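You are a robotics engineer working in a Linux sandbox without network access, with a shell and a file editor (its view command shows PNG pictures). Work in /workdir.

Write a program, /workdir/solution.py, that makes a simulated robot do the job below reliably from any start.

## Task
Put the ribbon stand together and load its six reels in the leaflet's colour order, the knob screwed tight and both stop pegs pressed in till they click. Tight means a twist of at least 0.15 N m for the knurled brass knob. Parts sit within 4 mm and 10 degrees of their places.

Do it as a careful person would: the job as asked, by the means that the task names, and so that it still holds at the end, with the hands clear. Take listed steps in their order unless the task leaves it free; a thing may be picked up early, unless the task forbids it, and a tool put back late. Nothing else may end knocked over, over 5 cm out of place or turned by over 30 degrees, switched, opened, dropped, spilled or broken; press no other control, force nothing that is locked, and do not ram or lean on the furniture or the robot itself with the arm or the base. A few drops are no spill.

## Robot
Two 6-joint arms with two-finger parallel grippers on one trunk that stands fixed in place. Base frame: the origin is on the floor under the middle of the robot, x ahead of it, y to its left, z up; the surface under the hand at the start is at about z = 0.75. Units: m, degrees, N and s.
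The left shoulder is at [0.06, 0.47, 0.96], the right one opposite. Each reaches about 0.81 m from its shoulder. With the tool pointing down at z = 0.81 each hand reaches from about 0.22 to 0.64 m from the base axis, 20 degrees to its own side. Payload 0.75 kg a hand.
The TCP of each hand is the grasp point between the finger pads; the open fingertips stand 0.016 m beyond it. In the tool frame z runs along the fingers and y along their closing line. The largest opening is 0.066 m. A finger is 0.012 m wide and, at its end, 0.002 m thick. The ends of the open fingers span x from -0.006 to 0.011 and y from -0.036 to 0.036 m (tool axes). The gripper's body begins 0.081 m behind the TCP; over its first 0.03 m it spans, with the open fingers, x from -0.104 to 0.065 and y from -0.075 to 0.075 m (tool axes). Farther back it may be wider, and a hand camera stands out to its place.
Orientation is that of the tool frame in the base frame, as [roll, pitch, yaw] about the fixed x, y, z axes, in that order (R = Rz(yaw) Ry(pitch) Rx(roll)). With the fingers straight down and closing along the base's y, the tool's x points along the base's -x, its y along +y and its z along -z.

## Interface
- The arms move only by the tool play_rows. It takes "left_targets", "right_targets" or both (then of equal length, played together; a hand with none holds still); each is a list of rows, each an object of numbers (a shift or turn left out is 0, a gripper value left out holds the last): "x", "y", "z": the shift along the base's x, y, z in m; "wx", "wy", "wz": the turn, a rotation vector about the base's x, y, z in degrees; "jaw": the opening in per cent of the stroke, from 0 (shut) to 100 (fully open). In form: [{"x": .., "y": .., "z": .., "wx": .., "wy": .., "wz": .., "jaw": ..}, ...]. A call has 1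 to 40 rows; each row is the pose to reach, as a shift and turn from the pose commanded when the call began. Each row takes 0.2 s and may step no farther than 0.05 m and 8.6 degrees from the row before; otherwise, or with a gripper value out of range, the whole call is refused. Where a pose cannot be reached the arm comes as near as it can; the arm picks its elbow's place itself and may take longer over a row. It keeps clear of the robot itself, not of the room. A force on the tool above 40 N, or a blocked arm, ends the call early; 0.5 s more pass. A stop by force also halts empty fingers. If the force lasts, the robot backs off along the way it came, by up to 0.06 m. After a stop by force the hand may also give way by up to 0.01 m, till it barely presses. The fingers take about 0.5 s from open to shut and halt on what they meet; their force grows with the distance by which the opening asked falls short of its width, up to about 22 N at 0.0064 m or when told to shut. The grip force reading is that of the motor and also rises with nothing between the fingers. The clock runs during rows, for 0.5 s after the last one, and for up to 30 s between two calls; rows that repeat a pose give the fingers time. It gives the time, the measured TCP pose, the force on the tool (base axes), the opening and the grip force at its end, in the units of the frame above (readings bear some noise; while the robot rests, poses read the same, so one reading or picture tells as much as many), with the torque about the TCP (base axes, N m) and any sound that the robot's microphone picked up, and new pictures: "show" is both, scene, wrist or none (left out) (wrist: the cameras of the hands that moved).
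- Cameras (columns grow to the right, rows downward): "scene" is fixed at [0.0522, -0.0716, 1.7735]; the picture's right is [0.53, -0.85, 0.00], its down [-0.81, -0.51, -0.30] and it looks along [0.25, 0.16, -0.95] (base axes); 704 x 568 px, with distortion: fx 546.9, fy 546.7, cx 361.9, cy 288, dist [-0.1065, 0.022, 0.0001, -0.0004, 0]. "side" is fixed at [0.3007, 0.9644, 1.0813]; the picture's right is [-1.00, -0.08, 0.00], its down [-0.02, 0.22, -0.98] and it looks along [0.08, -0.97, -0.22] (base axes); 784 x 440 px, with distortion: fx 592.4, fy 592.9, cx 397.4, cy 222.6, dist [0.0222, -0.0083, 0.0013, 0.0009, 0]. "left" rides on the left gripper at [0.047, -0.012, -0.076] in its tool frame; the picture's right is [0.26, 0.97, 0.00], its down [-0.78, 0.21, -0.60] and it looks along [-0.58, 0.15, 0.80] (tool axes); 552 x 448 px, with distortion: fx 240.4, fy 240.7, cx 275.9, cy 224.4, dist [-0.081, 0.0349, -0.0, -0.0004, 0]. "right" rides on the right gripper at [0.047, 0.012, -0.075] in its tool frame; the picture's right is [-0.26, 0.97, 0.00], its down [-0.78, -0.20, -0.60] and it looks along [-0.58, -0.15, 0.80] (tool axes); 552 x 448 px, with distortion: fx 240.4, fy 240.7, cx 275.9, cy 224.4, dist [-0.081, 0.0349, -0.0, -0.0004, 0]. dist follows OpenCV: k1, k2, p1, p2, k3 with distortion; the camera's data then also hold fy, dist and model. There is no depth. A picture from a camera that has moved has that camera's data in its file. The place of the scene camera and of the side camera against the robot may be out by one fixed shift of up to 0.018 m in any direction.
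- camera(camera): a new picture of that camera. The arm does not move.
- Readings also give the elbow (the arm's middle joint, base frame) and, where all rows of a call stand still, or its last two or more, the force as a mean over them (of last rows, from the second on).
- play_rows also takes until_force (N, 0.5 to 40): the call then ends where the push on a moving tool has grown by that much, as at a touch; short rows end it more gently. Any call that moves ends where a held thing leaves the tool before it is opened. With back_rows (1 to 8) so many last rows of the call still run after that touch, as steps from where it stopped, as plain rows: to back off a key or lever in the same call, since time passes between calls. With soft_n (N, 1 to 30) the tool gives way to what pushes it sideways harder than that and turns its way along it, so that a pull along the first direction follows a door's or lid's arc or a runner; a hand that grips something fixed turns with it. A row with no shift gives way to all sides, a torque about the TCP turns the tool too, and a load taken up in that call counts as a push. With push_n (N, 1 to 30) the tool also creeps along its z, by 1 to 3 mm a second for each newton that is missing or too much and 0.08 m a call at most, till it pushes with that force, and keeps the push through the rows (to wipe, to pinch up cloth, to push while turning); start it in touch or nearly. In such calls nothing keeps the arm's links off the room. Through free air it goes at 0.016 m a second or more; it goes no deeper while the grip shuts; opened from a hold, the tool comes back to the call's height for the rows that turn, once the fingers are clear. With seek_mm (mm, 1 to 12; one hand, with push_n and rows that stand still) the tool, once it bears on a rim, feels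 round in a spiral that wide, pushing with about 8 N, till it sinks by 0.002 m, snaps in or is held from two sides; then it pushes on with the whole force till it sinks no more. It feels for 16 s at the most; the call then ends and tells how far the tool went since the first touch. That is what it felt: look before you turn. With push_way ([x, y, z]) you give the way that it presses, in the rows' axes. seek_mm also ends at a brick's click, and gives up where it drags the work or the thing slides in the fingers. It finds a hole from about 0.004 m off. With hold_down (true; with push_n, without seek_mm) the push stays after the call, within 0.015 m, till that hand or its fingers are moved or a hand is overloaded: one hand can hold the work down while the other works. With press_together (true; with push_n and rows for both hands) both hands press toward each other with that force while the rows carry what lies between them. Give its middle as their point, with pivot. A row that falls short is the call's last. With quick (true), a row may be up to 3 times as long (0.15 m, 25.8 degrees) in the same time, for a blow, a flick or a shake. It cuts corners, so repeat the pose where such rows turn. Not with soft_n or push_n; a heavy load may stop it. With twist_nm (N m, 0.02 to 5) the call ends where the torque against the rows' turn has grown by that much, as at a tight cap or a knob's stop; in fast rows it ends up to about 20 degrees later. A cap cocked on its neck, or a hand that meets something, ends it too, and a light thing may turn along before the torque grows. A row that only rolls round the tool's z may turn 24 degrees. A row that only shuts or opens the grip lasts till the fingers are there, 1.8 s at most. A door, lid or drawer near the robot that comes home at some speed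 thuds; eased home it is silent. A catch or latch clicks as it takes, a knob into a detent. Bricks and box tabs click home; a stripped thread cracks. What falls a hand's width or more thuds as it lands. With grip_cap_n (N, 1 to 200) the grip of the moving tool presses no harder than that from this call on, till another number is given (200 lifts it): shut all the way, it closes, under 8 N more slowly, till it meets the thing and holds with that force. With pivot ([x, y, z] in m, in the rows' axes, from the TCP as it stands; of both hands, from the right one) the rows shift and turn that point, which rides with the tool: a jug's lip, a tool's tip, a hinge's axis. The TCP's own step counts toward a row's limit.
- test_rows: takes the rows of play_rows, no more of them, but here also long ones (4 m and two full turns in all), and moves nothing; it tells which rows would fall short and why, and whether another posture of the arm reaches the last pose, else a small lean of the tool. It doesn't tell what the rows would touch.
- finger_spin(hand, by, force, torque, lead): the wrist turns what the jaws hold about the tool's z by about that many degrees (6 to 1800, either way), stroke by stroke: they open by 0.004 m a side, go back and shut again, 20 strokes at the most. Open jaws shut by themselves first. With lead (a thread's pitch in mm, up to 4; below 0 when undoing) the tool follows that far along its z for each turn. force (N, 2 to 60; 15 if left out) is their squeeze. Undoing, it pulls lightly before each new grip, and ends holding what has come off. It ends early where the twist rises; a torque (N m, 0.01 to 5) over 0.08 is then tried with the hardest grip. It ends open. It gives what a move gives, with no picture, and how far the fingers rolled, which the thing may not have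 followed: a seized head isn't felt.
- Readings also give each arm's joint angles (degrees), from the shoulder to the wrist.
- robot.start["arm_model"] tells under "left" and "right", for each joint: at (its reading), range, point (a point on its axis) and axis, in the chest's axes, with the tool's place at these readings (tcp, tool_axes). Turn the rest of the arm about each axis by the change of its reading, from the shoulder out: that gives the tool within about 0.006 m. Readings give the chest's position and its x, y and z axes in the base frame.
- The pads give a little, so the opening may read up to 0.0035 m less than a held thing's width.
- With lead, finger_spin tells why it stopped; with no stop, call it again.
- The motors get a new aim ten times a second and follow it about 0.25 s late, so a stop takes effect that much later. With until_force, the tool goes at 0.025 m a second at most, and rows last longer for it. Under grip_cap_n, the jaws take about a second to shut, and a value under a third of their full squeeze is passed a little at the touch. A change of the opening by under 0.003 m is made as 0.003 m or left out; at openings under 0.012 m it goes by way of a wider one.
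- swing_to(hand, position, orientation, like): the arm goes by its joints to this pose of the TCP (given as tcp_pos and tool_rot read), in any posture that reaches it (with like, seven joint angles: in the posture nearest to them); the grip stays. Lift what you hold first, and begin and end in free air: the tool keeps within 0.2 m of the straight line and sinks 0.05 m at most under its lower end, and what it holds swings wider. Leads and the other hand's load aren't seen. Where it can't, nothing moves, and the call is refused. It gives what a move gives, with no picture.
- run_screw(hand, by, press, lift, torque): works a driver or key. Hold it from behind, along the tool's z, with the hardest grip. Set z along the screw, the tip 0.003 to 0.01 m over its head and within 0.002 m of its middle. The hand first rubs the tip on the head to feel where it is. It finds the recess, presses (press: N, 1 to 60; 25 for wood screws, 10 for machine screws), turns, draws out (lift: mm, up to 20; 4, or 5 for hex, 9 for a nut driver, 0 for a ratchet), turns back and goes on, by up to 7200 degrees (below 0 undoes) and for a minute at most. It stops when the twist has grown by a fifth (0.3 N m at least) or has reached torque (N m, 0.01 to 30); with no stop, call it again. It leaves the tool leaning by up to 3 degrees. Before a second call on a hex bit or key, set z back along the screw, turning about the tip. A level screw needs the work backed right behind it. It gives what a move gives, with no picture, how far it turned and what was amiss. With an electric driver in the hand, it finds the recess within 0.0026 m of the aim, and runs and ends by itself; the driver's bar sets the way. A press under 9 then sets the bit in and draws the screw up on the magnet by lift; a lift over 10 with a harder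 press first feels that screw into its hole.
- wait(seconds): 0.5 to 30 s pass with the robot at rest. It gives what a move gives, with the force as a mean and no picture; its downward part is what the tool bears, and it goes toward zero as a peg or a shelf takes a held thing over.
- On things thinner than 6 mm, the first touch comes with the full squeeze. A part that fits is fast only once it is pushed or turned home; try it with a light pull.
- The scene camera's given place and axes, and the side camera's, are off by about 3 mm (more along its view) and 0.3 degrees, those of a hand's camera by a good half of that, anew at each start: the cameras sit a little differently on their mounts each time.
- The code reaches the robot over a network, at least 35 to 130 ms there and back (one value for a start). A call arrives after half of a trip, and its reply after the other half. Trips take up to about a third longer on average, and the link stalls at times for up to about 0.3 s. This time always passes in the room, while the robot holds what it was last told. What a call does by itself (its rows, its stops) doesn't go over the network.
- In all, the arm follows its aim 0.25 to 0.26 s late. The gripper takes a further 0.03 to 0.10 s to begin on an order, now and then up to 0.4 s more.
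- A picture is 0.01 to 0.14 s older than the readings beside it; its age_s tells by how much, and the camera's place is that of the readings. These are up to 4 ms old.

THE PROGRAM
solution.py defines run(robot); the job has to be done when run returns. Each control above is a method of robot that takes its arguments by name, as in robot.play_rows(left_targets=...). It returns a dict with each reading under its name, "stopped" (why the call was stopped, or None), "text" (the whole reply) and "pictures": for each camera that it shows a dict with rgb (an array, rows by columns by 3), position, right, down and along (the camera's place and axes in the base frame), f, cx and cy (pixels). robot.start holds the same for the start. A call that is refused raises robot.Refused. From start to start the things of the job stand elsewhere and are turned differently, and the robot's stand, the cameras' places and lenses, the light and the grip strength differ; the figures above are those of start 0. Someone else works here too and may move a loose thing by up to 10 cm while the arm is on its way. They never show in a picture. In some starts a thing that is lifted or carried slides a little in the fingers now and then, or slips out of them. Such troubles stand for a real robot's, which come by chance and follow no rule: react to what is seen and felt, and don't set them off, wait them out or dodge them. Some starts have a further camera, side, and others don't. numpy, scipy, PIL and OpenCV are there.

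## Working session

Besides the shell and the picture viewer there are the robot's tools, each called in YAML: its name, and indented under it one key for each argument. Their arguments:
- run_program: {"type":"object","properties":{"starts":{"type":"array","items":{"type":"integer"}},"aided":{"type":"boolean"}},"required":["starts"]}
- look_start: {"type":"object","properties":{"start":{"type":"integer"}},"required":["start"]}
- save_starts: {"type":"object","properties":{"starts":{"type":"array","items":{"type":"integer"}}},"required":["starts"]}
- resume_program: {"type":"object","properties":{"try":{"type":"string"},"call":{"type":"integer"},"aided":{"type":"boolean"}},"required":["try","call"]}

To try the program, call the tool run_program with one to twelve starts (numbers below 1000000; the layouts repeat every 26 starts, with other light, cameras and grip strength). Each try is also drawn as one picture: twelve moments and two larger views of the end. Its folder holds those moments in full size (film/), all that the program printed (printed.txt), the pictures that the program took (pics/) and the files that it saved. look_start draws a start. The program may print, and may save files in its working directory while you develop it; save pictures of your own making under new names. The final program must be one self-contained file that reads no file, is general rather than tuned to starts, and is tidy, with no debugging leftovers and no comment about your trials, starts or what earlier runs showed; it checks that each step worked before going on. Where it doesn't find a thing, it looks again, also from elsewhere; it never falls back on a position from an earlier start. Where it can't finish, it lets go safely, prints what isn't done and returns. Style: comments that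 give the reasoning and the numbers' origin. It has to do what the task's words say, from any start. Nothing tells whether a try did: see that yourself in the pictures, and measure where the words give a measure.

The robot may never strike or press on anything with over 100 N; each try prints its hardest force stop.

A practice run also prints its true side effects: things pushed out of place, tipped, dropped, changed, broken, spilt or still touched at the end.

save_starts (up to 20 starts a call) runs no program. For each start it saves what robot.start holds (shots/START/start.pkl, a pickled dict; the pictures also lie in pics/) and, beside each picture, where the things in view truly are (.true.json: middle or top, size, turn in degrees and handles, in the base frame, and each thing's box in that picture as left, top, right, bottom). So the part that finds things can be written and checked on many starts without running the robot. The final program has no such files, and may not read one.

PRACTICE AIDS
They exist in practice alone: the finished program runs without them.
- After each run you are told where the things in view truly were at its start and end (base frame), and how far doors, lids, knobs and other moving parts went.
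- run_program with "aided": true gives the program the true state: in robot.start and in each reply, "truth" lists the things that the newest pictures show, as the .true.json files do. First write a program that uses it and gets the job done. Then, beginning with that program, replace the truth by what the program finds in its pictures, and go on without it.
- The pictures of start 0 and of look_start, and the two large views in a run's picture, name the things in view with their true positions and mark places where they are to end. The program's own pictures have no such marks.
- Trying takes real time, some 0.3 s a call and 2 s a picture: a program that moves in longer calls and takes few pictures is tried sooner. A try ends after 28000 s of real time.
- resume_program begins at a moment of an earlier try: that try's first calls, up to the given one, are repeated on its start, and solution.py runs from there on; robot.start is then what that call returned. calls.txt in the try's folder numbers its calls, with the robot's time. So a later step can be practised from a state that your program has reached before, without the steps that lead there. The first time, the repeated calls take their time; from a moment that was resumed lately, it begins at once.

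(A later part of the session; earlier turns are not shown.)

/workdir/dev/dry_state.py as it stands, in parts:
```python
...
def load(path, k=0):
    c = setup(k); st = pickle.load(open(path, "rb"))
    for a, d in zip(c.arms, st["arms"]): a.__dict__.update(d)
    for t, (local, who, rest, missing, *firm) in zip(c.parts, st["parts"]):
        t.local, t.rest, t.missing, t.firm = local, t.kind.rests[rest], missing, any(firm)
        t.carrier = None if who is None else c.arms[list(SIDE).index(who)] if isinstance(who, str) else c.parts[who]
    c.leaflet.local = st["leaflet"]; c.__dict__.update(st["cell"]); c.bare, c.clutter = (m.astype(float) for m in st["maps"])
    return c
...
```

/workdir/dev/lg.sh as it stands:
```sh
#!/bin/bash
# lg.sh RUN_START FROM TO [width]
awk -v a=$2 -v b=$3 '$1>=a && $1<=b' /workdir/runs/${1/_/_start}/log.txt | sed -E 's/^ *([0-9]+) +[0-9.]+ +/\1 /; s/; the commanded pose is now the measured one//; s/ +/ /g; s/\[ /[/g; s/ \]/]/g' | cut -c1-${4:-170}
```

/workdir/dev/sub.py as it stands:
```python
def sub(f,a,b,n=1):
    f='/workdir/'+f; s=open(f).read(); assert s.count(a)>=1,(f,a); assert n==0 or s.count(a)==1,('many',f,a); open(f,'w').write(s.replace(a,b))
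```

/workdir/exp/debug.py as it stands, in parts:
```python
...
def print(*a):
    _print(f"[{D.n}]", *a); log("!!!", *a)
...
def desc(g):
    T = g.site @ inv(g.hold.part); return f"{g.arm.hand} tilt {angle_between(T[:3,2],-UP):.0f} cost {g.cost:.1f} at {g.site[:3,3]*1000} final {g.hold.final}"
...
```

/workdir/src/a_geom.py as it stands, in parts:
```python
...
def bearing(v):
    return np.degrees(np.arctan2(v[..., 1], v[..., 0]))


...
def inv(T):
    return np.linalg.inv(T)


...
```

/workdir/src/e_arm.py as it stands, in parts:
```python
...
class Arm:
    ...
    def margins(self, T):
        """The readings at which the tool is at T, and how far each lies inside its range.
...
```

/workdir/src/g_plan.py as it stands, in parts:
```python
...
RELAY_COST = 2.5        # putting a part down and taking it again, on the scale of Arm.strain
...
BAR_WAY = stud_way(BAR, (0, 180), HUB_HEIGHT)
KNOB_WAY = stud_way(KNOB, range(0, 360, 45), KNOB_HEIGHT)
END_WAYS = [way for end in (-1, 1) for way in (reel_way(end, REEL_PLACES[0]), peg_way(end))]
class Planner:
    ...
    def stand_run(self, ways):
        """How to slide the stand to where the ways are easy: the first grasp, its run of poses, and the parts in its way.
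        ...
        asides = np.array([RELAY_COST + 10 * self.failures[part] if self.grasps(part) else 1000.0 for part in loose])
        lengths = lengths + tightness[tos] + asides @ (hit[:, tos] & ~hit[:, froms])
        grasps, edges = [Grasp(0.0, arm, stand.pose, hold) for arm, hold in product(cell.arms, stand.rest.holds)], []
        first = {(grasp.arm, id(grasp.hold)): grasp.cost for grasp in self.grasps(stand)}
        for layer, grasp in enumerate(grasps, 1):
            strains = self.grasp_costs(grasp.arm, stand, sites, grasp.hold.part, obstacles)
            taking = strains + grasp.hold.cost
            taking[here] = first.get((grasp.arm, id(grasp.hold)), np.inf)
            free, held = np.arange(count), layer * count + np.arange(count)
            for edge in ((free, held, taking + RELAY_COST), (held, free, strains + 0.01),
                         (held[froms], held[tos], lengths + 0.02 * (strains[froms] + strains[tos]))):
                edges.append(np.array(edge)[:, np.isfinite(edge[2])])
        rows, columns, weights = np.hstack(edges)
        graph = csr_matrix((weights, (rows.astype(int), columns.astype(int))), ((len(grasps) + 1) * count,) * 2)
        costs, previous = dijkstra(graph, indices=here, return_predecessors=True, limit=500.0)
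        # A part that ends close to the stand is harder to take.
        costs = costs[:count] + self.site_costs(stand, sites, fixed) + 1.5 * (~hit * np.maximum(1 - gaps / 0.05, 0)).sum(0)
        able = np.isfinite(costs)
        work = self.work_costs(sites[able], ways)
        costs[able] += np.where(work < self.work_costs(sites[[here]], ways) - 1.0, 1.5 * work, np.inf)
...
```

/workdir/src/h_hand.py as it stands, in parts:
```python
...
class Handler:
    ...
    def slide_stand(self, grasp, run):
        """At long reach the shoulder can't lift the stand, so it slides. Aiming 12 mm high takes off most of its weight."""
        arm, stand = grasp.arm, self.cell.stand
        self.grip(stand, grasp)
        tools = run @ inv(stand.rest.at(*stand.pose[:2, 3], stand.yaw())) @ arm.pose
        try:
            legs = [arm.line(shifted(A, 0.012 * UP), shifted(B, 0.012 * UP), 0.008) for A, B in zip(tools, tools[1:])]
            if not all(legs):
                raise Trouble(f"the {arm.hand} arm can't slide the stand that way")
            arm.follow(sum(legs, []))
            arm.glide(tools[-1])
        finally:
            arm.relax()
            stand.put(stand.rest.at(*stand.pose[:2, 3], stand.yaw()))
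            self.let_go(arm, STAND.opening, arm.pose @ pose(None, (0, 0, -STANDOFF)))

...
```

run_program:
  starts: [78,57,59,62,70,72,73,74,75,76,77,79]
  aided: true

```text
start 78: the program ran to its end; ended at 114 s after 31 calls; force stops 0; side effects: none; picture: runs/045_start78/film.png
truly, at the start (base frame, m): ribbon stand base middle [0.495, 0.116, 0.82], turned 77.0 degrees; cross bar middle [0.269, 0.06, 0.758], turned -83.0 degrees; purple ribbon reel middle [0.266, 0.238, 0.762], turned 24.0 degrees; blue ribbon reel middle [0.328, 0.352, 0.762], turned -144.0 degrees; green ribbon reel middle [0.439, -0.048, 0.762], turned 98.0 degrees; yellow ribbon reel middle [0.426, 0.286, 0.762], turned 48.0 degrees; pink ribbon reel middle [0.285, -0.155, 0.762], turned -135.0 degrees; red ribbon reel middle [0.614, -0.18, 0.762], turned -173.0 degrees; knurled brass knob middle [0.338, -0.075, 0.758], turned 79.0 degrees; stop peg middle [0.378, 0.145, 0.756], turned -35.0 degrees; stop peg middle [0.427, -0.214, 0.756], turned 11.0 degrees; peg block middle [0.35, 0.025, 0.758], turned -90.0 degrees; spacer strip middle [0.37, -0.35, 0.754], turned -88.0 degrees; spacer strip middle [0.37, -0.403, 0.754], turned -91.0 degrees; purple album page middle [0.545, -0.34, 0.77], turned -89.0 degrees; spacer strip middle [0.37, -0.456, 0.754], turned -89.0 degrees
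truly, at the end (base frame, m): ribbon stand base middle [0.495, 0.116, 0.82], turned 77.0 degrees; cross bar middle [0.269, 0.06, 0.758], turned -83.0 degrees; purple ribbon reel middle [0.266, 0.238, 0.762], turned 24.0 degrees; blue ribbon reel middle [0.328, 0.352, 0.762], turned -144.0 degrees; green ribbon reel middle [0.439, -0.048, 0.762], turned 98.0 degrees; yellow ribbon reel middle [0.426, 0.286, 0.762], turned 48.0 degrees; pink ribbon reel middle [0.285, -0.155, 0.762], turned -135.0 degrees; red ribbon reel middle [0.614, -0.18, 0.762], turned -173.0 degrees; knurled brass knob middle [0.338, -0.075, 0.758], turned 79.0 degrees; stop peg middle [0.378, 0.145, 0.756], turned -35.0 degrees; stop peg middle [0.427, -0.214, 0.756], turned 11.0 degrees; teal t-shirt middle [0.413, 0.552, 0.772], its own corners (two of the hem, then the upper outer ends) [[0.361, 0.545, 0.755], [0.38, 0.553, 0.752], [0.45, 0.495, 0.751], [0.328, 0.63, 0.751]], the middle of its top edge [0.46, 0.596, 0.752], 23% lying open; album back board middle [0.37, -0.65, 0.788], turned -90.0 degrees; spacer strip middle [0.37, -0.509, 0.754], turned -92.0 degrees; spacer strip middle [0.37, -0.456, 0.754], turned -89.0 degrees; spacer strip middle [0.37, -0.403, 0.754], turned -91.0 degrees
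f.slide_stand(grasp, run)
    ~~~~~~~~~~~~~~~~^^^^^^^^^^^^
  File "solution.py", line 2569, in new
    if before: before(self, *a, **k)
               ~~~~~~^^^^^^^^^^^^^^^
  File "solution.py", line 2593, in <lambda>
    wrap_method(Handler, "slide_stand", before=lambda s, g, site: log("SLIDE", desc(g), "via", site[6, :2, 3] * 1000, "to", site[-1, :3, 3] * 1000, f"{bearing(site[-1,:3,0]):.0f} from {s.cell.stand.yaw():.0f}"),
                                                                                               ~~~~^^^^^^^^^^
IndexError: index 6 is out of bounds for axis 0 with size 3

calls 30 t 102 cpu 66

start 57: the program ran to its end; ended at 1063 s after 731 calls; force stops 0; side effects: none; picture: runs/045_start57/film.png
truly, at the start (base frame, m): ribbon stand base middle [0.423, 0.076, 0.82], turned -82.0 degrees; cross bar middle [0.23, 0.006, 0.758], turned 79.0 degrees; purple ribbon reel middle [0.218, 0.31, 0.762], turned 2.0 degrees; blue ribbon reel middle [0.421, 0.296, 0.762], turned 177.0 degrees; green ribbon reel middle [0.259, -0.181, 0.762], turned -71.0 degrees; yellow ribbon reel middle [0.53, 0.335, 0.762], turned -85.0 degrees; pink ribbon reel middle [0.402, -0.125, 0.762], turned -93.0 degrees; red ribbon reel middle [0.492, -0.099, 0.762], turned -2.0 degrees; knurled brass knob middle [0.3, 0.222, 0.758], turned 114.0 degrees; stop peg middle [0.428, 0.384, 0.756], turned -58.0 degrees; stop peg middle [0.3, -0.065, 0.756], turned -143.0 degrees; peg block middle [0.3, 0.025, 0.758], turned -90.0 degrees; purple album page middle [0.495, -0.34, 0.77], turned -89.0 degrees; spacer strip middle [0.32, -0.35, 0.754], turned -88.0 degrees; ribbon stand leaflet middle [0.652, 0.024, 0.883], turned -91.0 degrees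; spacer strip middle [0.32, -0.403, 0.754], turned -91.0 degrees
truly, at the end (base frame, m): ribbon stand base middle [0.396, 0.125, 0.82], turned -90.0 degrees; cross bar middle [0.396, 0.126, 0.873], turned 90.0 degrees; purple ribbon reel middle [0.396, 0.206, 0.872], turned 0.0 degrees; blue ribbon reel middle [0.396, 0.178, 0.872], turned 0.0 degrees; green ribbon reel middle [0.396, 0.153, 0.872], turned -180.0 degrees; yellow ribbon reel middle [0.396, 0.098, 0.872], turned 0.0 degrees; pink ribbon reel middle [0.396, 0.071, 0.872], turned -180.0 degrees; red ribbon reel middle [0.397, 0.045, 0.872], turned -180.0 degrees; knurled brass knob middle [0.396, 0.125, 0.889], turned 131.0 degrees; stop peg middle [0.395, 0.23, 0.881], turned 97.0 degrees; stop peg middle [0.397, 0.022, 0.881], turned -93.0 degrees; teal t-shirt middle [0.363, 0.552, 0.772], its own corners (two of the hem, then the upper outer ends) [[0.311, 0.545, 0.755], [0.33, 0.553, 0.752], [0.4, 0.495, 0.751], [0.278, 0.63, 0.751]], the middle of its top edge [0.41, 0.596, 0.752], 23% lying open; album back board middle [0.32, -0.65, 0.788], turned -90.0 degrees; spacer strip middle [0.32, -0.509, 0.754], turned -92.0 degrees; spacer strip middle [0.32, -0.456, 0.754], turned -89.0 degrees; blue album page middle [0.495, -0.65, 0.77], turned -89.0 degrees
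[127] knob: the left arm was stopped: stopped in row 5 (left hand): the held thing left the tool; the commanded pose is now the measured one
[730] Done: the stand is together, loaded and pegged.
calls 730 t 1063 cpu 87

start 59: the program ran to its end; ended at 111 s after 31 calls; force stops 0; side effects: none; picture: runs/045_start59/film.png
truly, at the start (base frame, m): ribbon stand base middle [0.474, 0.039, 0.82], turned -70.0 degrees; cross bar middle [0.299, 0.047, 0.758], turned 95.0 degrees; purple ribbon reel middle [0.416, 0.213, 0.762], turned -171.0 degrees; blue ribbon reel middle [0.497, 0.212, 0.762], turned -17.0 degrees; green ribbon reel middle [0.327, -0.241, 0.762], turned -96.0 degrees; yellow ribbon reel middle [0.281, 0.287, 0.762], turned -21.0 degrees; pink ribbon reel middle [0.504, -0.165, 0.762], turned 94.0 degrees; red ribbon reel middle [0.518, -0.262, 0.762], turned 40.0 degrees; knurled brass knob middle [0.405, -0.197, 0.758], turned 39.0 degrees; stop peg middle [0.261, -0.155, 0.756], turned -142.0 degrees; stop peg middle [0.242, 0.023, 0.756], turned 30.0 degrees; peg block middle [0.35, -0.075, 0.758], turned -90.0 degrees; spacer strip middle [0.37, -0.45, 0.754], turned -88.0 degrees; ribbon stand leaflet middle [0.681, -0.079, 0.883], turned -87.0 degrees
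truly, at the end (base frame, m): ribbon stand base middle [0.474, 0.039, 0.82], turned -70.0 degrees; cross bar middle [0.299, 0.047, 0.758], turned 95.0 degrees; purple ribbon reel middle [0.416, 0.213, 0.762], turned -171.0 degrees; blue ribbon reel middle [0.497, 0.212, 0.762], turned -17.0 degrees; green ribbon reel middle [0.327, -0.241, 0.762], turned -96.0 degrees; yellow ribbon reel middle [0.281, 0.287, 0.762], turned -21.0 degrees; pink ribbon reel middle [0.504, -0.165, 0.762], turned 94.0 degrees; red ribbon reel middle [0.518, -0.262, 0.762], turned 40.0 degrees; knurled brass knob middle [0.405, -0.197, 0.758], turned 39.0 degrees; stop peg middle [0.261, -0.155, 0.756], turned -142.0 degrees; stop peg middle [0.242, 0.023, 0.756], turned 30.0 degrees; spacer strip middle [0.37, -0.556, 0.754], turned -89.0 degrees; spacer strip middle [0.37, -0.609, 0.754], turned -92.0 degrees; spacer strip middle [0.37, -0.503, 0.754], turned -91.0 degrees; teal t-shirt middle [0.412, 0.452, 0.772], its own corners (two of the hem, then the upper outer ends) [[0.361, 0.445, 0.755], [0.38, 0.453, 0.752], [0.45, 0.395, 0.751], [0.328, 0.53, 0.751]], the middle of its top edge [0.46, 0.496, 0.752], 23% lying open; spacer strip middle [0.37, -0.45, 0.754], turned -88.0 degrees
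f.slide_stand(grasp, run)
    ~~~~~~~~~~~~~~~~^^^^^^^^^^^^
  File "solution.py", line 2569, in new
    if before: before(self, *a, **k)
               ~~~~~~^^^^^^^^^^^^^^^
  File "solution.py", line 2593, in <lambda>
    wrap_method(Handler, "slide_stand", before=lambda s, g, site: log("SLIDE", desc(g), "via", site[6, :2, 3] * 1000, "to", site[-1, :3, 3] * 1000, f"{bearing(site[-1,:3,0]):.0f} from {s.cell.stand.yaw():.0f}"),
                                                                                               ~~~~^^^^^^^^^^
IndexError: index 6 is out of bounds for axis 0 with size 6

calls 30 t 102 cpu 64

start 62: the program ran to its end; ended at 114 s after 31 calls; force stops 0; side effects: none; picture: runs/045_start62/film.png
truly, at the start (base frame, m): ribbon stand base middle [0.528, 0.184, 0.82], turned 87.0 degrees; cross bar middle [0.337, 0.23, 0.758], turned 101.0 degrees; purple ribbon reel middle [0.322, -0.028, 0.762], turned 37.0 degrees; blue ribbon reel middle [0.38, 0.398, 0.762], turned 94.0 degrees; green ribbon reel middle [0.425, -0.126, 0.762], turned 7.0 degrees; yellow ribbon reel middle [0.571, 0.37, 0.762], turned 21.0 degrees; pink ribbon reel middle [0.451, -0.027, 0.762], turned -98.0 degrees; red ribbon reel middle [0.581, -0.087, 0.762], turned -28.0 degrees; knurled brass knob middle [0.53, 0.036, 0.758], turned 27.0 degrees; stop peg middle [0.34, -0.109, 0.756], turned 165.0 degrees; stop peg middle [0.609, -0.181, 0.756], turned 7.0 degrees; spacer strip middle [0.42, -0.3, 0.754], turned -88.0 degrees; spacer strip middle [0.42, -0.353, 0.754], turned -91.0 degrees; peg block middle [0.4, 0.075, 0.758], turned -90.0 degrees; spacer strip middle [0.42, -0.406, 0.754], turned -89.0 degrees; purple album page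 middle [0.595, -0.29, 0.77], turned -89.0 degrees
truly, at the end (base frame, m): ribbon stand base middle [0.528, 0.184, 0.82], turned 87.0 degrees; cross bar middle [0.337, 0.23, 0.758], turned 101.0 degrees; purple ribbon reel middle [0.322, -0.028, 0.762], turned 37.0 degrees; blue ribbon reel middle [0.38, 0.398, 0.762], turned 94.0 degrees; green ribbon reel middle [0.425, -0.126, 0.762], turned 7.0 degrees; yellow ribbon reel middle [0.571, 0.37, 0.762], turned 21.0 degrees; pink ribbon reel middle [0.451, -0.027, 0.762], turned -98.0 degrees; red ribbon reel middle [0.581, -0.087, 0.762], turned -28.0 degrees; knurled brass knob middle [0.53, 0.036, 0.758], turned 27.0 degrees; stop peg middle [0.34, -0.109, 0.756], turned 165.0 degrees; stop peg middle [0.609, -0.181, 0.756], turned 7.0 degrees; album back board middle [0.42, -0.6, 0.788], turned -90.0 degrees; teal t-shirt middle [0.463, 0.602, 0.772], its own corners (two of the hem, then the upper outer ends) [[0.411, 0.595, 0.755], [0.43, 0.603, 0.752], [0.5, 0.545, 0.751], [0.378, 0.68, 0.751]], the middle of its top edge [0.51, 0.646, 0.752], 23% lying open; spacer strip middle [0.42, -0.459, 0.754], turned -92.0 degrees; spacer strip middle [0.42, -0.406, 0.754], turned -89.0 degrees; blue album page middle [0.595, -0.6, 0.77], turned -89.0 degrees
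f.slide_stand(grasp, run)
    ~~~~~~~~~~~~~~~~^^^^^^^^^^^^
  File "solution.py", line 2569, in new
    if before: before(self, *a, **k)
               ~~~~~~^^^^^^^^^^^^^^^
  File "solution.py", line 2593, in <lambda>
    wrap_method(Handler, "slide_stand", before=lambda s, g, site: log("SLIDE", desc(g), "via", site[6, :2, 3] * 1000, "to", site[-1, :3, 3] * 1000, f"{bearing(site[-1,:3,0]):.0f} from {s.cell.stand.yaw():.0f}"),
                                                                                               ~~~~^^^^^^^^^^
IndexError: index 6 is out of bounds for axis 0 with size 4

calls 30 t 102 cpu 65

start 70: the program ran to its end; ended at 436 s after 182 calls; force stops 0; side effects: none; picture: runs/045_start70/film.png
truly, at the start (base frame, m): ribbon stand base middle [0.534, -0.028, 0.82], turned -4.0 degrees; cross bar middle [0.3, -0.049, 0.758], turned 75.0 degrees; purple ribbon reel middle [0.392, 0.131, 0.762], turned 119.0 degrees; blue ribbon reel middle [0.563, 0.086, 0.762], turned 151.0 degrees; green ribbon reel middle [0.313, -0.269, 0.762], turned -33.0 degrees; yellow ribbon reel middle [0.576, 0.198, 0.762], turned 129.0 degrees; pink ribbon reel middle [0.417, -0.245, 0.762], turned 174.0 degrees; red ribbon reel middle [0.604, -0.301, 0.762], turned -124.0 degrees; knurled brass knob middle [0.384, -0.029, 0.758], turned -20.0 degrees; stop peg middle [0.371, -0.37, 0.756], turned 20.0 degrees; stop peg middle [0.481, -0.117, 0.756], turned -176.0 degrees; peg block middle [0.4, -0.125, 0.758], turned -90.0 degrees; teal t-shirt middle [0.462, 0.402, 0.772], its own corners (two of the hem, then the upper outer ends) [[0.411, 0.395, 0.755], [0.43, 0.403, 0.752], [0.5, 0.345, 0.751], [0.378, 0.48, 0.751]],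 the middle of its top edge [0.51, 0.446, 0.752], 23% lying open; spacer strip middle [0.42, -0.5, 0.754], turned -88.0 degrees; spacer strip middle [0.42, -0.553, 0.754], turned -91.0 degrees; ribbon stand leaflet middle [0.757, -0.061, 0.883], turned -90.0 degrees
truly, at the end (base frame, m): ribbon stand base middle [0.535, -0.027, 0.82], turned -4.0 degrees; cross bar middle [0.3, -0.049, 0.758], turned 75.0 degrees; purple ribbon reel middle [0.319, 0.272, 0.762], turned 164.0 degrees; blue ribbon reel middle [0.563, 0.086, 0.762], turned 151.0 degrees; green ribbon reel middle [0.313, -0.269, 0.762], turned -33.0 degrees; yellow ribbon reel middle [0.576, 0.198, 0.762], turned 129.0 degrees; pink ribbon reel middle [0.417, -0.245, 0.762], turned 174.0 degrees; red ribbon reel middle [0.604, -0.301, 0.762], turned -124.0 degrees; knurled brass knob middle [0.384, -0.029, 0.758], turned -20.0 degrees; stop peg middle [0.371, -0.37, 0.756], turned 20.0 degrees; stop peg middle [0.481, -0.117, 0.756], turned -176.0 degrees; spacer strip middle [0.42, -0.553, 0.754], turned -91.0 degrees; spacer strip middle [0.42, -0.606, 0.754], turned -89.0 degrees; spacer strip middle [0.42, -0.5, 0.754], turned -88.0 degrees; spacer strip middle [0.42, -0.659, 0.754], turned -92.0 degrees; teal t-shirt middle [0.462, 0.402, 0.772], its own corners (two of the hem, then the upper outer ends) [[0.411, 0.395, 0.755], [0.43, 0.403, 0.752], [0.5, 0.345, 0.751], [0.378, 0.48, 0.751]], the middle of its top edge [0.51, 0.446, 0.752], 23% lying open
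[67] cross bar: the right arm can't slide the stand that way
[86] cross bar: the right arm can't slide the stand that way
[105] cross bar: the right arm can't slide the stand that way
[124] cross bar: the right arm can't slide the stand that way
[141] cross bar: the right arm can't slide the stand that way
[160] cross bar: the right arm can't slide the stand that way
[179] cross bar: the right arm can't slide the stand that way
[179] gave up at: cross bar
[181] Not done: cross bar, knob, green reel, yellow reel, blue reel, pink reel, purple reel, red reel, first stop peg, second stop peg
calls 181 t 435 cpu 142

start 72: the program ran to its end; ended at 1181 s after 783 calls; force stops 0; side effects: none; picture: runs/045_start72/film.png
truly, at the start (base frame, m): ribbon stand base middle [0.526, 0.354, 0.82], turned -96.0 degrees; cross bar middle [0.28, -0.056, 0.758], turned 104.0 degrees; purple ribbon reel middle [0.478, 0.164, 0.762], turned 55.0 degrees; blue ribbon reel middle [0.341, 0.343, 0.762], turned 31.0 degrees; green ribbon reel middle [0.462, 0.029, 0.762], turned 100.0 degrees; yellow ribbon reel middle [0.367, 0.158, 0.762], turned 16.0 degrees; pink ribbon reel middle [0.406, -0.081, 0.762], turned -102.0 degrees; red ribbon reel middle [0.533, -0.155, 0.762], turned 125.0 degrees; knurled brass knob middle [0.391, -0.183, 0.758], turned -86.0 degrees; stop peg middle [0.558, -0.014, 0.756], turned -117.0 degrees; stop peg middle [0.476, -0.067, 0.756], turned -125.0 degrees; peg block middle [0.35, 0.025, 0.758], turned -90.0 degrees; spacer strip middle [0.37, -0.35, 0.754], turned -88.0 degrees; ribbon stand leaflet middle [0.699, 0.08, 0.883], turned -90.0 degrees; purple album page middle [0.545, -0.34, 0.77], turned -89.0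 degrees; spacer strip middle [0.37, -0.403, 0.754], turned -91.0 degrees
truly, at the end (base frame, m): ribbon stand base middle [0.347, 0.345, 0.82], turned -111.0 degrees; cross bar middle [0.347, 0.344, 0.873], turned 69.0 degrees; purple ribbon reel middle [0.375, 0.419, 0.871], turned 159.0 degrees; blue ribbon reel middle [0.366, 0.395, 0.871], turned 159.0 degrees; green ribbon reel middle [0.357, 0.371, 0.871], turned 159.0 degrees; yellow ribbon reel middle [0.337, 0.318, 0.872], turned -21.0 degrees; pink ribbon reel middle [0.328, 0.295, 0.872], turned 159.0 degrees; red ribbon reel middle [0.319, 0.27, 0.872], turned -21.0 degrees; knurled brass knob middle [0.347, 0.345, 0.889], turned -44.0 degrees; stop peg middle [0.31, 0.247, 0.881], turned -88.0 degrees; stop peg middle [0.384, 0.442, 0.882], turned 79.0 degrees; teal t-shirt middle [0.412, 0.552, 0.772], its own corners (two of the hem, then the upper outer ends) [[0.361, 0.545, 0.755], [0.38, 0.554, 0.752], [0.45, 0.495, 0.751], [0.328, 0.63, 0.751]], the middle of its top edge [0.46, 0.597, 0.752], 23% lying open; album back board middle [0.37, -0.65, 0.788], turned -90.0 degrees; spacer strip middle [0.37, -0.509, 0.754], turned -92.0 degrees; spacer strip middle [0.37, -0.456, 0.754], turned -89.0 degrees; spacer strip middle [0.37, -0.403, 0.754], turned -91.0 degrees
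[86] cross bar: the cross bar is not where it was
[782] Done: the stand is together, loaded and pegged.
calls 782 t 1180 cpu 113

start 73: the program ran to its end; ended at 1075 s after 727 calls; force stops 0; side effects: none; picture: runs/045_start73/film.png
truly, at the start (base frame, m): ribbon stand base middle [0.485, 0.083, 0.82], turned -89.0 degrees; cross bar middle [0.297, 0.144, 0.758], turned -97.0 degrees; purple ribbon reel middle [0.594, 0.386, 0.762], turned 56.0 degrees; blue ribbon reel middle [0.369, 0.455, 0.762], turned 12.0 degrees; green ribbon reel middle [0.31, -0.082, 0.762], turned -126.0 degrees; yellow ribbon reel middle [0.415, 0.361, 0.762], turned 62.0 degrees; pink ribbon reel middle [0.468, -0.088, 0.762], turned 110.0 degrees; red ribbon reel middle [0.59, -0.13, 0.762], turned -162.0 degrees; knurled brass knob middle [0.39, 0.222, 0.758], turned -116.0 degrees; stop peg middle [0.487, 0.31, 0.756], turned -160.0 degrees; stop peg middle [0.622, 0.176, 0.756], turned -27.0 degrees; peg block middle [0.4, 0.075, 0.758], turned -90.0 degrees; spacer strip middle [0.42, -0.3, 0.754], turned -88.0 degrees; spacer strip middle [0.42, -0.353, 0.754], turned -91.0 degrees; purple album page middle [0.595, -0.29, 0.77], turned -89.0 degrees; spacer strip middle [0.42, -0.406, 0.754], turned -89.0 degrees
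truly, at the end (base frame, m): ribbon stand base middle [0.486, 0.142, 0.82], turned -91.0 degrees; cross bar middle [0.486, 0.142, 0.873], turned -91.0 degrees; purple ribbon reel middle [0.488, 0.222, 0.872], turned 179.0 degrees; blue ribbon reel middle [0.487, 0.196, 0.872], turned 179.0 degrees; green ribbon reel middle [0.487, 0.17, 0.872], turned -1.0 degrees; yellow ribbon reel middle [0.486, 0.114, 0.872], turned 179.0 degrees; pink ribbon reel middle [0.485, 0.088, 0.872], turned -1.0 degrees; red ribbon reel middle [0.485, 0.062, 0.872], turned -3.0 degrees; knurled brass knob middle [0.486, 0.142, 0.889], turned -55.0 degrees; stop peg middle [0.488, 0.246, 0.881], turned 100.0 degrees; stop peg middle [0.485, 0.038, 0.881], turned -116.0 degrees; album back board middle [0.42, -0.6, 0.788], turned -90.0 degrees; teal t-shirt middle [0.462, 0.602, 0.772], its own corners (two of the hem, then the upper outer ends) [[0.411, 0.595, 0.755], [0.43, 0.604, 0.752], [0.5, 0.545, 0.751], [0.378, 0.68, 0.751]], the middle of its top edge [0.51, 0.647, 0.752], 23% lying open; spacer strip middle [0.42, -0.459, 0.754], turned -92.0 degrees; spacer strip middle [0.42, -0.406, 0.754], turned -89.0 degrees; blue album page middle [0.595, -0.6, 0.77], turned -88.0 degrees
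[726] Done: the stand is together, loaded and pegged.
calls 726 t 1075 cpu 94

start 74: the program ran to its end; ended at 1061 s after 703 calls; force stops 0; side effects: none; picture: runs/045_start74/film.png
truly, at the start (base frame, m): ribbon stand base middle [0.496, -0.02, 0.82], turned -70.0 degrees; cross bar middle [0.285, -0.05, 0.758], turned 101.0 degrees; purple ribbon reel middle [0.269, 0.312, 0.762], turned 38.0 degrees; blue ribbon reel middle [0.36, 0.246, 0.762], turned -58.0 degrees; green ribbon reel middle [0.501, -0.254, 0.762], turned -59.0 degrees; yellow ribbon reel middle [0.487, 0.249, 0.762], turned 101.0 degrees; pink ribbon reel middle [0.396, -0.275, 0.762], turned -44.0 degrees; red ribbon reel middle [0.373, -0.181, 0.762], turned -8.0 degrees; knurled brass knob middle [0.422, 0.143, 0.758], turned -61.0 degrees; stop peg middle [0.529, 0.132, 0.756], turned 111.0 degrees; stop peg middle [0.319, -0.256, 0.756], turned 134.0 degrees; peg block middle [0.35, -0.075, 0.758], turned -90.0 degrees; spacer strip middle [0.37, -0.45, 0.754], turned -88.0 degrees; purple album page middle [0.545, -0.44, 0.77], turned -89.0 degrees; spacer strip middle [0.37, -0.503, 0.754], turned -91.0 degrees; ribbon stand leaflet middle [0.699, -0.02, 0.883], turned -90.0 degrees
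truly, at the end (base frame, m): ribbon stand base middle [0.418, 0.067, 0.82], turned -76.0 degrees; cross bar middle [0.418, 0.067, 0.873], turned 104.0 degrees; purple ribbon reel middle [0.398, 0.145, 0.872], turned -165.0 degrees; blue ribbon reel middle [0.405, 0.12, 0.872], turned -166.0 degrees; green ribbon reel middle [0.411, 0.095, 0.872], turned -166.0 degrees; yellow ribbon reel middle [0.425, 0.041, 0.872], turned -166.0 degrees; pink ribbon reel middle [0.431, 0.014, 0.872], turned -166.0 degrees; red ribbon reel middle [0.438, -0.01, 0.872], turned -166.0 degrees; knurled brass knob middle [0.418, 0.067, 0.889], turned -96.0 degrees; stop peg middle [0.392, 0.168, 0.881], turned 100.0 degrees; stop peg middle [0.444, -0.033, 0.881], turned -66.0 degrees; spacer strip middle [0.37, -0.556, 0.754], turned -89.0 degrees; spacer strip middle [0.37, -0.609, 0.754], turned -92.0 degrees; spacer strip middle [0.37, -0.503, 0.754], turned -91.0 degrees; teal t-shirt middle [0.412, 0.452, 0.772], its own corners (two of the hem, then the upper outer ends) [[0.361, 0.445, 0.755], [0.38, 0.454, 0.752], [0.45, 0.395, 0.751], [0.328, 0.53, 0.751]], the middle of its top edge [0.46, 0.497, 0.752], 23% lying open; spacer strip middle [0.37, -0.45, 0.754], turned -88.0 degrees
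[702] Done: the stand is together, loaded and pegged.
calls 702 t 1061 cpu 105

start 75: the program ran to its end; ended at 1192 s after 769 calls; force stops 0; side effects: none; picture: runs/045_start75/film.png
truly, at the start (base frame, m): ribbon stand base middle [0.425, 0.09, 0.82], turned -91.0 degrees; cross bar middle [0.216, 0.118, 0.758], turned -101.0 degrees; purple ribbon reel middle [0.301, 0.185, 0.762], turned -126.0 degrees; blue ribbon reel middle [0.336, 0.401, 0.762], turned 145.0 degrees; green ribbon reel middle [0.488, -0.069, 0.762], turned -148.0 degrees; yellow ribbon reel middle [0.313, 0.294, 0.762], turned 117.0 degrees; pink ribbon reel middle [0.265, -0.122, 0.762], turned 19.0 degrees; red ribbon reel middle [0.447, -0.177, 0.762], turned -9.0 degrees; knurled brass knob middle [0.406, -0.067, 0.758], turned 24.0 degrees; stop peg middle [0.284, -0.056, 0.756], turned 158.0 degrees; stop peg middle [0.207, -0.198, 0.756], turned -86.0 degrees; peg block middle [0.3, 0.025, 0.758], turned -90.0 degrees; ribbon stand leaflet middle [0.65, 0.112, 0.883], turned -89.0 degrees; spacer strip middle [0.32, -0.35, 0.754], turned -88.0 degrees; spacer strip middle [0.32, -0.403, 0.754], turned -91.0 degrees; purple album page middle [0.495, -0.34, 0.77], turned -89.0 degrees
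truly, at the end (base frame, m): ribbon stand base middle [0.428, 0.09, 0.82], turned -98.0 degrees; cross bar middle [0.428, 0.091, 0.873], turned 81.0 degrees; purple ribbon reel middle [0.441, 0.169, 0.872], turned -9.0 degrees; blue ribbon reel middle [0.437, 0.144, 0.872], turned 171.0 degrees; green ribbon reel middle [0.433, 0.119, 0.872], turned 171.0 degrees; yellow ribbon reel middle [0.424, 0.062, 0.872], turned 171.0 degrees; pink ribbon reel middle [0.42, 0.037, 0.872], turned 171.0 degrees; red ribbon reel middle [0.416, 0.011, 0.872], turned -11.0 degrees; knurled brass knob middle [0.428, 0.09, 0.889], turned -117.0 degrees; stop peg middle [0.444, 0.194, 0.881], turned 78.0 degrees; stop peg middle [0.207, -0.198, 0.756], turned -86.0 degrees; teal t-shirt middle [0.362, 0.552, 0.772], its own corners (two of the hem, then the upper outer ends) [[0.311, 0.545, 0.755], [0.33, 0.554, 0.752], [0.4, 0.495, 0.751], [0.278, 0.63, 0.751]], the middle of its top edge [0.41, 0.597, 0.752], 23% lying open; album back board middle [0.32, -0.65, 0.788], turned -90.0 degrees; spacer strip middle [0.32, -0.509, 0.754], turned -92.0 degrees; spacer strip middle [0.32, -0.456, 0.754], turned -89.0 degrees; blue album page middle [0.495, -0.65, 0.77], turned -88.0 degrees
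[699] second stop peg: no hand gets a good hold of the stop peg
[714] second stop peg: the right hand does not get to the stop peg
[722] second stop peg: the stop peg is not where it was
[739] second stop peg: the stop peg is not where it was
[747] second stop peg: the stop peg is not where it was
[755] second stop peg: the stop peg is not where it was
[763] second stop peg: the stop peg is not where it was
[766] gave up at: second stop peg
[768] Not done: second stop peg
calls 768 t 1192 cpu 115

start 76: the program ran to its end; ended at 219 s after 95 calls; force stops 0; side effects: none; picture: runs/045_start76/film.png
truly, at the start (base frame, m): ribbon stand base middle [0.498, 0.205, 0.82], turned 81.0 degrees; cross bar middle [0.264, 0.002, 0.758], turned -93.0 degrees; purple ribbon reel middle [0.366, 0.127, 0.762], turned -116.0 degrees; blue ribbon reel middle [0.56, 0.431, 0.762], turned -168.0 degrees; green ribbon reel middle [0.366, -0.107, 0.762], turned 96.0 degrees; yellow ribbon reel middle [0.329, 0.359, 0.762], turned 79.0 degrees; pink ribbon reel middle [0.545, -0.023, 0.762], turned -25.0 degrees; red ribbon reel middle [0.528, -0.123, 0.762], turned 174.0 degrees; knurled brass knob middle [0.413, 0.062, 0.758], turned -6.0 degrees; stop peg middle [0.47, 0.021, 0.756], turned 102.0 degrees; stop peg middle [0.438, -0.095, 0.756], turned 15.0 degrees; peg block middle [0.35, 0.025, 0.758], turned -90.0 degrees; ribbon stand leaflet middle [0.705, 0.154, 0.883], turned -89.0 degrees; spacer strip middle [0.37, -0.35, 0.754], turned -88.0 degrees; teal t-shirt middle [0.413, 0.552, 0.772], its own corners (two of the hem, then the upper outer ends) [[0.361, 0.545, 0.755], [0.38, 0.553, 0.752], [0.45, 0.495, 0.751], [0.328, 0.63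, 0.751]], the middle of its top edge [0.46, 0.596, 0.752], 23% lying open
truly, at the end (base frame, m): ribbon stand base middle [0.424, 0.299, 0.82], turned 66.0 degrees; cross bar middle [0.32, -0.001, 0.76], turned -93.0 degrees; purple ribbon reel middle [0.366, 0.127, 0.762], turned -116.0 degrees; blue ribbon reel middle [0.56, 0.431, 0.762], turned -168.0 degrees; green ribbon reel middle [0.394, -0.146, 0.762], turned 124.0 degrees; yellow ribbon reel middle [0.329, 0.359, 0.762], turned 79.0 degrees; pink ribbon reel middle [0.545, -0.023, 0.762], turned -25.0 degrees; red ribbon reel middle [0.528, -0.123, 0.762], turned 174.0 degrees; knurled brass knob middle [0.413, 0.062, 0.758], turned -6.0 degrees; stop peg middle [0.47, 0.021, 0.756], turned 102.0 degrees; stop peg middle [0.438, -0.095, 0.756], turned 15.0 degrees; teal t-shirt middle [0.413, 0.552, 0.772], its own corners (two of the hem, then the upper outer ends) [[0.361, 0.545, 0.755], [0.38, 0.553, 0.752], [0.45, 0.495, 0.751], [0.328, 0.63, 0.751]], the middle of its top edge [0.46, 0.596, 0.752], 23% lying open; album back board middle [0.37, -0.65, 0.788], turned -90.0 degrees; spacer strip middle [0.37, -0.509, 0.754], turned -92.0 degrees; spacer strip middle [0.37, -0.456, 0.754], turned -89.0 degrees; spacer strip middle [0.37, -0.403, 0.754], turned -91.0 degrees
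[62] cross bar: the left arm was stopped: stopped in row 8 (left hand): the held thing left the tool; the commanded pose is now the measured one
[89] cross bar: no hand can get at the cross bar
[90] cross bar: no hand can get at the cross bar
[91] cross bar: no hand can get at the cross bar
[92] cross bar: no hand can get at the cross bar
[93] cross bar: no hand can get at the cross bar
[94] cross bar: no hand can get at the cross bar
[94] gave up at: cross bar
[94] Not done: cross bar, knob, green reel, yellow reel, blue reel, pink reel, purple reel, red reel, first stop peg, second stop peg
calls 94 t 206 cpu 85

start 77: the program ran to its end; ended at 139 s after 40 calls; force stops 0; side effects: none; picture: runs/045_start77/film.png
truly, at the start (base frame, m): ribbon stand base middle [0.506, 0.004, 0.82], turned 70.0 degrees; cross bar middle [0.237, 0.151, 0.758], turned -84.0 degrees; purple ribbon reel middle [0.32, 0.328, 0.762], turned -117.0 degrees; blue ribbon reel middle [0.36, 0.164, 0.762], turned 174.0 degrees; green ribbon reel middle [0.257, -0.042, 0.762], turned -143.0 degrees; yellow ribbon reel middle [0.498, 0.261, 0.762], turned 86.0 degrees; pink ribbon reel middle [0.372, -0.083, 0.762], turned -93.0 degrees; red ribbon reel middle [0.448, -0.157, 0.762], turned -92.0 degrees; knurled brass knob middle [0.398, 0.243, 0.758], turned 89.0 degrees; stop peg middle [0.547, -0.192, 0.756], turned -49.0 degrees; stop peg middle [0.343, -0.151, 0.756], turned 136.0 degrees; peg block middle [0.35, 0.025, 0.758], turned -90.0 degrees; spacer strip middle [0.37, -0.35, 0.754], turned -88.0 degrees; spacer strip middle [0.37, -0.403, 0.754], turned -91.0 degrees; purple album page middle [0.545, -0.34, 0.77], turned -89.0 degrees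; spacer strip middle [0.37, -0.456, 0.754], turned -89.0 degrees
truly, at the end (base frame, m): ribbon stand base middle [0.469, 0.067, 0.82], turned 61.0 degrees; cross bar middle [0.237, 0.151, 0.758], turned -84.0 degrees; purple ribbon reel middle [0.32, 0.328, 0.762], turned -117.0 degrees; blue ribbon reel middle [0.36, 0.164, 0.762], turned 174.0 degrees; green ribbon reel middle [0.257, -0.042, 0.762], turned -143.0 degrees; yellow ribbon reel middle [0.498, 0.261, 0.762], turned 86.0 degrees; pink ribbon reel middle [0.372, -0.083, 0.762], turned -93.0 degrees; red ribbon reel middle [0.448, -0.157, 0.762], turned -92.0 degrees; knurled brass knob middle [0.398, 0.243, 0.758], turned 89.0 degrees; stop peg middle [0.547, -0.192, 0.756], turned -49.0 degrees; stop peg middle [0.343, -0.151, 0.756], turned 136.0 degrees; teal t-shirt middle [0.412, 0.552, 0.772], its own corners (two of the hem, then the upper outer ends) [[0.361, 0.545, 0.755], [0.38, 0.554, 0.752], [0.45, 0.495, 0.751], [0.328, 0.63, 0.751]], the middle of its top edge [0.46, 0.597, 0.752], 23% lying open; album back board middle [0.37, -0.65, 0.788], turned -90.0 degrees; spacer strip middle [0.37, -0.509, 0.754], turned -92.0 degrees; spacer strip middle [0.37, -0.456, 0.754], turned -89.0 degrees; spacer strip middle [0.37, -0.403, 0.754], turned -91.0 degrees
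[33] cross bar: the stand is not where it was
f.slide_stand(grasp, run)
    ~~~~~~~~~~~~~~~~^^^^^^^^^^^^
  File "solution.py", line 2569, in new
    if before: before(self, *a, **k)
               ~~~~~~^^^^^^^^^^^^^^^
  File "solution.py", line 2593, in <lambda>
    wrap_method(Handler, "slide_stand", before=lambda s, g, site: log("SLIDE", desc(g), "via", site[6, :2, 3] * 1000, "to", site[-1, :3, 3] * 1000, f"{bearing(site[-1,:3,0]):.0f} from {s.cell.stand.yaw():.0f}"),
                                                                                               ~~~~^^^^^^^^^^
IndexError: index 6 is out of bounds for axis 0 with size 3

calls 39 t 127 cpu 76

start 79: the program ran to its end; ended at 601 s after 263 calls; force stops 0; side effects: none; picture: runs/045_start79/film.png
truly, at the start (base frame, m): ribbon stand base middle [0.582, -0.017, 0.82], turned -179.0 degrees; cross bar middle [0.365, 0.001, 0.758], turned -96.0 degrees; purple ribbon reel middle [0.516, 0.188, 0.762], turned -119.0 degrees; blue ribbon reel middle [0.457, 0.092, 0.762], turned 121.0 degrees; green ribbon reel middle [0.436, -0.115, 0.762], turned 6.0 degrees; yellow ribbon reel middle [0.661, 0.303, 0.762], turned 151.0 degrees; pink ribbon reel middle [0.496, -0.229, 0.762], turned -49.0 degrees; red ribbon reel middle [0.643, -0.157, 0.762], turned 50.0 degrees; knurled brass knob middle [0.53, -0.11, 0.758], turned -127.0 degrees; stop peg middle [0.559, -0.178, 0.756], turned -102.0 degrees; stop peg middle [0.552, 0.086, 0.756], turned -34.0 degrees; peg block middle [0.45, -0.025, 0.758], turned -90.0 degrees; spacer strip middle [0.47, -0.4, 0.754], turned -88.0 degrees
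truly, at the end (base frame, m): ribbon stand base middle [0.582, -0.017, 0.82], turned -179.0 degrees; cross bar middle [0.459, 0.277, 0.758], turned 15.0 degrees; purple ribbon reel middle [0.516, 0.188, 0.762], turned -119.0 degrees; blue ribbon reel middle [0.457, 0.092, 0.762], turned 121.0 degrees; green ribbon reel middle [0.613, -0.218, 0.762], turned -84.0 degrees; yellow ribbon reel middle [0.661, 0.303, 0.762], turned 151.0 degrees; pink ribbon reel middle [0.496, -0.229, 0.762], turned -49.0 degrees; red ribbon reel middle [0.335, 0.156, 0.762], turned 80.0 degrees; knurled brass knob middle [0.359, 0.027, 0.758], turned -111.0 degrees; stop peg middle [0.359, 0.081, 0.756], turned 153.0 degrees; stop peg middle [0.552, 0.086, 0.756], turned -34.0 degrees; spacer strip middle [0.47, -0.559, 0.754], turned -92.0 degrees; spacer strip middle [0.47, -0.506, 0.754], turned -89.0 degrees; teal t-shirt middle [0.513, 0.502, 0.772], its own corners (two of the hem, then the upper outer ends) [[0.461, 0.495, 0.755], [0.48, 0.503, 0.752], [0.55, 0.445, 0.751], [0.428, 0.58, 0.751]], the middle of its top edge [0.56, 0.546, 0.752], 23% lying open; album back board middle [0.47, -0.7, 0.788], turned -90.0 degrees; spacer strip middle [0.47, -0.453, 0.754], turned -91.0 degrees
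[54] cross bar: the pink reel can't be moved out of the way
[164] cross bar: the right arm can't slide the stand that way
[183] cross bar: the right arm can't slide the stand that way
[202] cross bar: the right arm can't slide the stand that way
[221] cross bar: the right arm can't slide the stand that way
[240] cross bar: the right arm can't slide the stand that way
[259] cross bar: the right arm can't slide the stand that way
[259] gave up at: cross bar
[262] Not done: cross bar, knob, green reel, yellow reel, blue reel, pink reel, purple reel, red reel, first stop peg, second stop peg
calls 262 t 601 cpu 146
```

```bash
cd /workdir; sed -i 's/"via", site\[6, :2, 3\] \* 1000, "to"/"steps", len(site), "to"/' exp/debug.py; dev/lg.sh 045_70 52 68 200 | grep -v fit; cd dev; cat > dbg1.py <<'E'
from dry_state import *
c = load('../runs/045_start70/ov/state_0069.pkl' if 0 else sorted(__import__('glob').glob('../runs/045_start70/ov/state_*'))[1]); p = Planner(c); ways = [BAR_WAY, KNOB_WAY] + END_WAYS
g, run, inw = p.stand_run(ways); print(desc(g))
for T in run: print((T[:2,3]*1000).round(), bearing(T[:3,0]).round(), g.arm.margins(T @ inv(g.hold.part))[0].round())
E
python3 dbg1.py
```

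```text
53 travel right 2 miss [0.4 -0.1 -2.8] q [22.7 47.1 82.5 88.5 58. -124.9]
57 settle True 3 [-0.2 -0.7 0.2] 0.4 q [26.3 50.8 76.9 89.5 55.6 -122.8]
63 settle True 5 [-0.5 0.4 -0.] 0.1 q [29.1 54.5 71.2 90.1 53.6 -120.5]
64 jaw (0.0, 4) 0.0238
66 jaw (0.06,) 0.0597
67 !!! cross bar: the right arm can't slide the stand that way
67 === STEP cross bar cpu 76
rt72
[534. -29.] -4.0 [  29.   55.   71.   90.   54. -120.]
[519. -14.] -19.0 [  35.   48.   85.  115.   40. -136.]
[504.   1.] -34.0 [  44.   45.   93.  151.   31. -161.]
[489.  16.] -49.0 [  53.   45.   93. -163.   30.  167.]
[474.  31.] -64.0 [  61.   48.   86. -124.   38.  140.]
[459.  46.] -64.0 [  64.   49.   84. -120.   39.  138.]
[444.  61.] -64.0 [  66.   50.   82. -117.   40.  135.]
[444.  76.] -64.0 [  67.   52.   78. -113.   39.  131.]
[444.  91.] -64.0 [  67.   54.   73. -110.   39.  127.]
[429. 106.] -79.0 [ 73.  64.  52. -87.  56. 110.]
```

```bash
cd /workdir/dev; cat > ed.py <<'E'
from sub import sub
sub('src/g_plan.py', '''            free, held = np.arange(count), layer * count + np.arange(count)
            for edge in ((free, held, taking + RELAY_COST), (held, free, strains + 0.01),
                         (held[froms], held[tos], lengths + 0.02 * (strains[froms] + strains[tos]))):
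''', '''            # The wrist can't roll on from one end of its range to the other.
            q = grasp.arm.margins(sites @ inv(grasp.hold.part))[0][:, 3::2]
            sliding = np.where(np.abs(q[froms] - q[tos]).max(1) < 90, lengths + 0.02 * (strains[froms] + strains[tos]), np.inf)
            free, held = np.arange(count), layer * count + np.arange(count)
            for edge in ((free, held, taking + RELAY_COST), (held, free, strains + 0.01), (held[froms], held[tos], sliding)):
''')
sub('src/h_hand.py', '''            if not all(legs):
''', '''            if not all(legs):
                self.planner.failures[stand, arm, id(grasp.hold)] += 5
''')
E
python3 ed.py; python3 dbg1.py; cd ..; dev/lg.sh 045_75 655 765 190 | grep -vE "travel|settle True" | head -90
```

```text
rt45
[534. -29.] -4.0 [ 34.  52.  59.  45.  50. -79.]
[519. -14.] -19.0 [ 39.  46.  71.  44.  32. -67.]
[519.   1.] -19.0 [ 40.  47.  68.  42.  32. -63.]
665 settle False 10 [-0.7 -0.3 0.3] 0.1 q [8.6 36.4 102.5 85.4 81.4 42.4]
670 felt True [-103.6 0.7 -3.2] F [-8.6 1.8 5.9] 
671 pressed 8 [-103.8 0.4 -5.9] F [3.6 -2.9 7.1] tq -0.03 w 11.6 0
672 pressed 8 [-103.7 0.3 -6.] F [-1.9 -1.9 9.3] tq 0.02 w 11.6 0
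673 pressed 11 [-103.8 0.3 -7.1] F [3.7 -2.2 10.2] tq -0.08 w 11.6 0
674 >> swing_to ['heard: snap']
674 pressed 11 [-103.9 0.3 -10.4] F [5.2 -3.4 6.5] tq -0.05 w 11.6 1
675 home True 
676 jaw (0.028,) 0.0275
677 === STEP second stop peg cpu 85
680 survey ['stop peg off 363']
680 PICK stop peg right tilt 20 cost 5.0 at [495.7 -417.4 756.9] final True
682 fit watch stop peg pic 682 share 0.89 n 31 off [-0.7 0. 1.1] [0. -0. -90.1]
683 PICK stop peg right tilt 0 cost 5.2 at [495. -417.4 757.9] final False
685 fit watch stop peg pic 685 share 0.53 n 19 off [-0.9 6.7 -0.3] [0.1 0. -179.4]
686 PICK stop peg right tilt 12 cost 5.4 at [494.1 -410.7 757.7] final True
688 fit watch stop peg pic 688 share 0.63 n 22 off [-1.5 -1.1 1.2] [-0. 0. 88.5]
689 PICK stop peg right tilt 28 cost 5.1 at [492.6 -411.8 758.8] final True
691 fit watch stop peg pic 691 share 0.87 n 31 off [1.8 -6.5 -0.2] [0.1 -0.1 -89.8]
692 PICK stop peg right tilt 12 cost 6.1 at [494.4 -418.4 758.7] final True
694 fit watch stop peg pic 694 share 0.69 n 25 off [-2.8 -0.7 1.8] [0. 0. -89.6]
695 PICK stop peg right tilt 36 cost 5.4 at [491.6 -419.1 760.5] final True
698 fit watch stop peg pic 698 share 0.81 n 29 off [3.2 -1.7 0.5] [0. 0. 89.3]
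699 !!! second stop peg: no hand gets a good hold of the stop peg
699 === STEP second stop peg cpu 97
701 fit survey stop peg pic 701 share 0.34 n 4 off [1.2 2.1 -0.] [-0. -0. -2.1]
701 find stop peg True [496.1 -417.2 756.9] 0 pic 701
701 survey ['stop peg off 363']
701 PICK stop peg right tilt 20 cost 5.7 at [496.1 -417.2 756.9] final True
703 fit watch stop peg pic 703 share 0.85 n 30 off [-1.2 0.2 1.1] [0.1 -0.1 -89.4]
704 PICK stop peg right tilt 20 cost 5.5 at [494.9 -417. 757.9] final False
707 fit watch stop peg pic 707 share 0.69 n 23 off [-0. -11.3 -0.1] [0. 0.2 -7.4]
714 settle False 7 [10.3 10.4 29.6] 5.5 q [5. 42.7 71.4 3.2 81.7 9.7]
714 !!! second stop peg: the right hand does not get to the stop peg
716 jaw (0.039900000000000005,) 0.0399
717 === STEP second stop peg cpu 102
719 fit survey stop peg pic 719 share 0.55 n 6 off [-1.4 1.1 -0.] [-0. -0. -1.2]
719 find stop peg True [569.2 -507.2 756.6] 0 pic 719
719 survey ['stop peg off 476']
719 PICK stop peg right tilt 28 cost 1.1 at [569.2 -507.2 756.6] final True
722 fit watch stop peg pic 722 share 0.34 n 11 off [-16.2 13.5 0.7] [0. 0. 86.2]
722 !!! second stop peg: the stop peg is not where it was
724 jaw (0.039900000000000005,) 0.0399
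725 === STEP second stop peg cpu 104
728 find stop peg True [495.9 -417. 756.9] 0 pic 728
728 survey ['stop peg off 363']
728 PICK stop peg right tilt 20 cost 6.4 at [495.9 -417. 756.9] final True
730 fit watch stop peg pic 730 share 0.83 n 29 off [-0.9 -0.2 0.8] [-0. 0. -88.7]
731 PICK stop peg right tilt 0 cost 5.9 at [495. -417.2 757.7] final False
733 fit watch stop peg pic 733 share 0.54 n 20 off [-2.8 6.7 0.1] [0. -0.1 -0.5]
739 fit watch stop peg pic 739 share 0.40 n 18 off [-0.7 -0.7 0.] [0. -0.1 -0.5]
739 !!! second stop peg: the stop peg is not where it was
741 jaw (0.039900000000000005,) 0.0399
742 === STEP second stop peg cpu 109
744 find stop peg True [571.1 -459.8 756.5] 0 pic 744
744 survey ['stop peg off 448']
744 PICK stop peg right tilt 36 cost 1.5 at [571.1 -459.8 756.5] final True
747 fit watch stop peg pic 747 share 0.36 n 14 off [18.3 -7.5 -0.2] [0. -0.1 169.8]
747 !!! second stop peg: the stop peg is not where it was
749 jaw (0.039900000000000005,) 0.0399
750 === STEP second stop peg cpu 111
753 find stop peg True [569.1 -512.3 756.7] 0 pic 753
753 survey ['stop peg off 479']
753 PICK stop peg right tilt 12 cost 1.8 at [569.1 -512.3 756.7] final True
755 fit watch stop peg pic 755 share 0.45 n 18 off [15.7 15.8 0.1] [-0. 0. 171.4]
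755 !!! second stop peg: the stop peg is not where it was
757 jaw (0.039900000000000005,) 0.0399
758 === STEP second stop peg cpu 113
760 find stop peg True [570.9 -460. 756.6] 0 pic 760
760 survey ['stop peg off 448']
760 PICK stop peg right tilt 28 cost 1.9 at [570.9 -460. 756.6] final True
763 fit watch stop peg pic 763 share 0.34 n 15 off [5.6 -25.8 -0.4] [-0. 0. -97.6]
763 !!! second stop peg: the stop peg is not where it was
765 jaw (0.039900000000000005,) 0.0399
```

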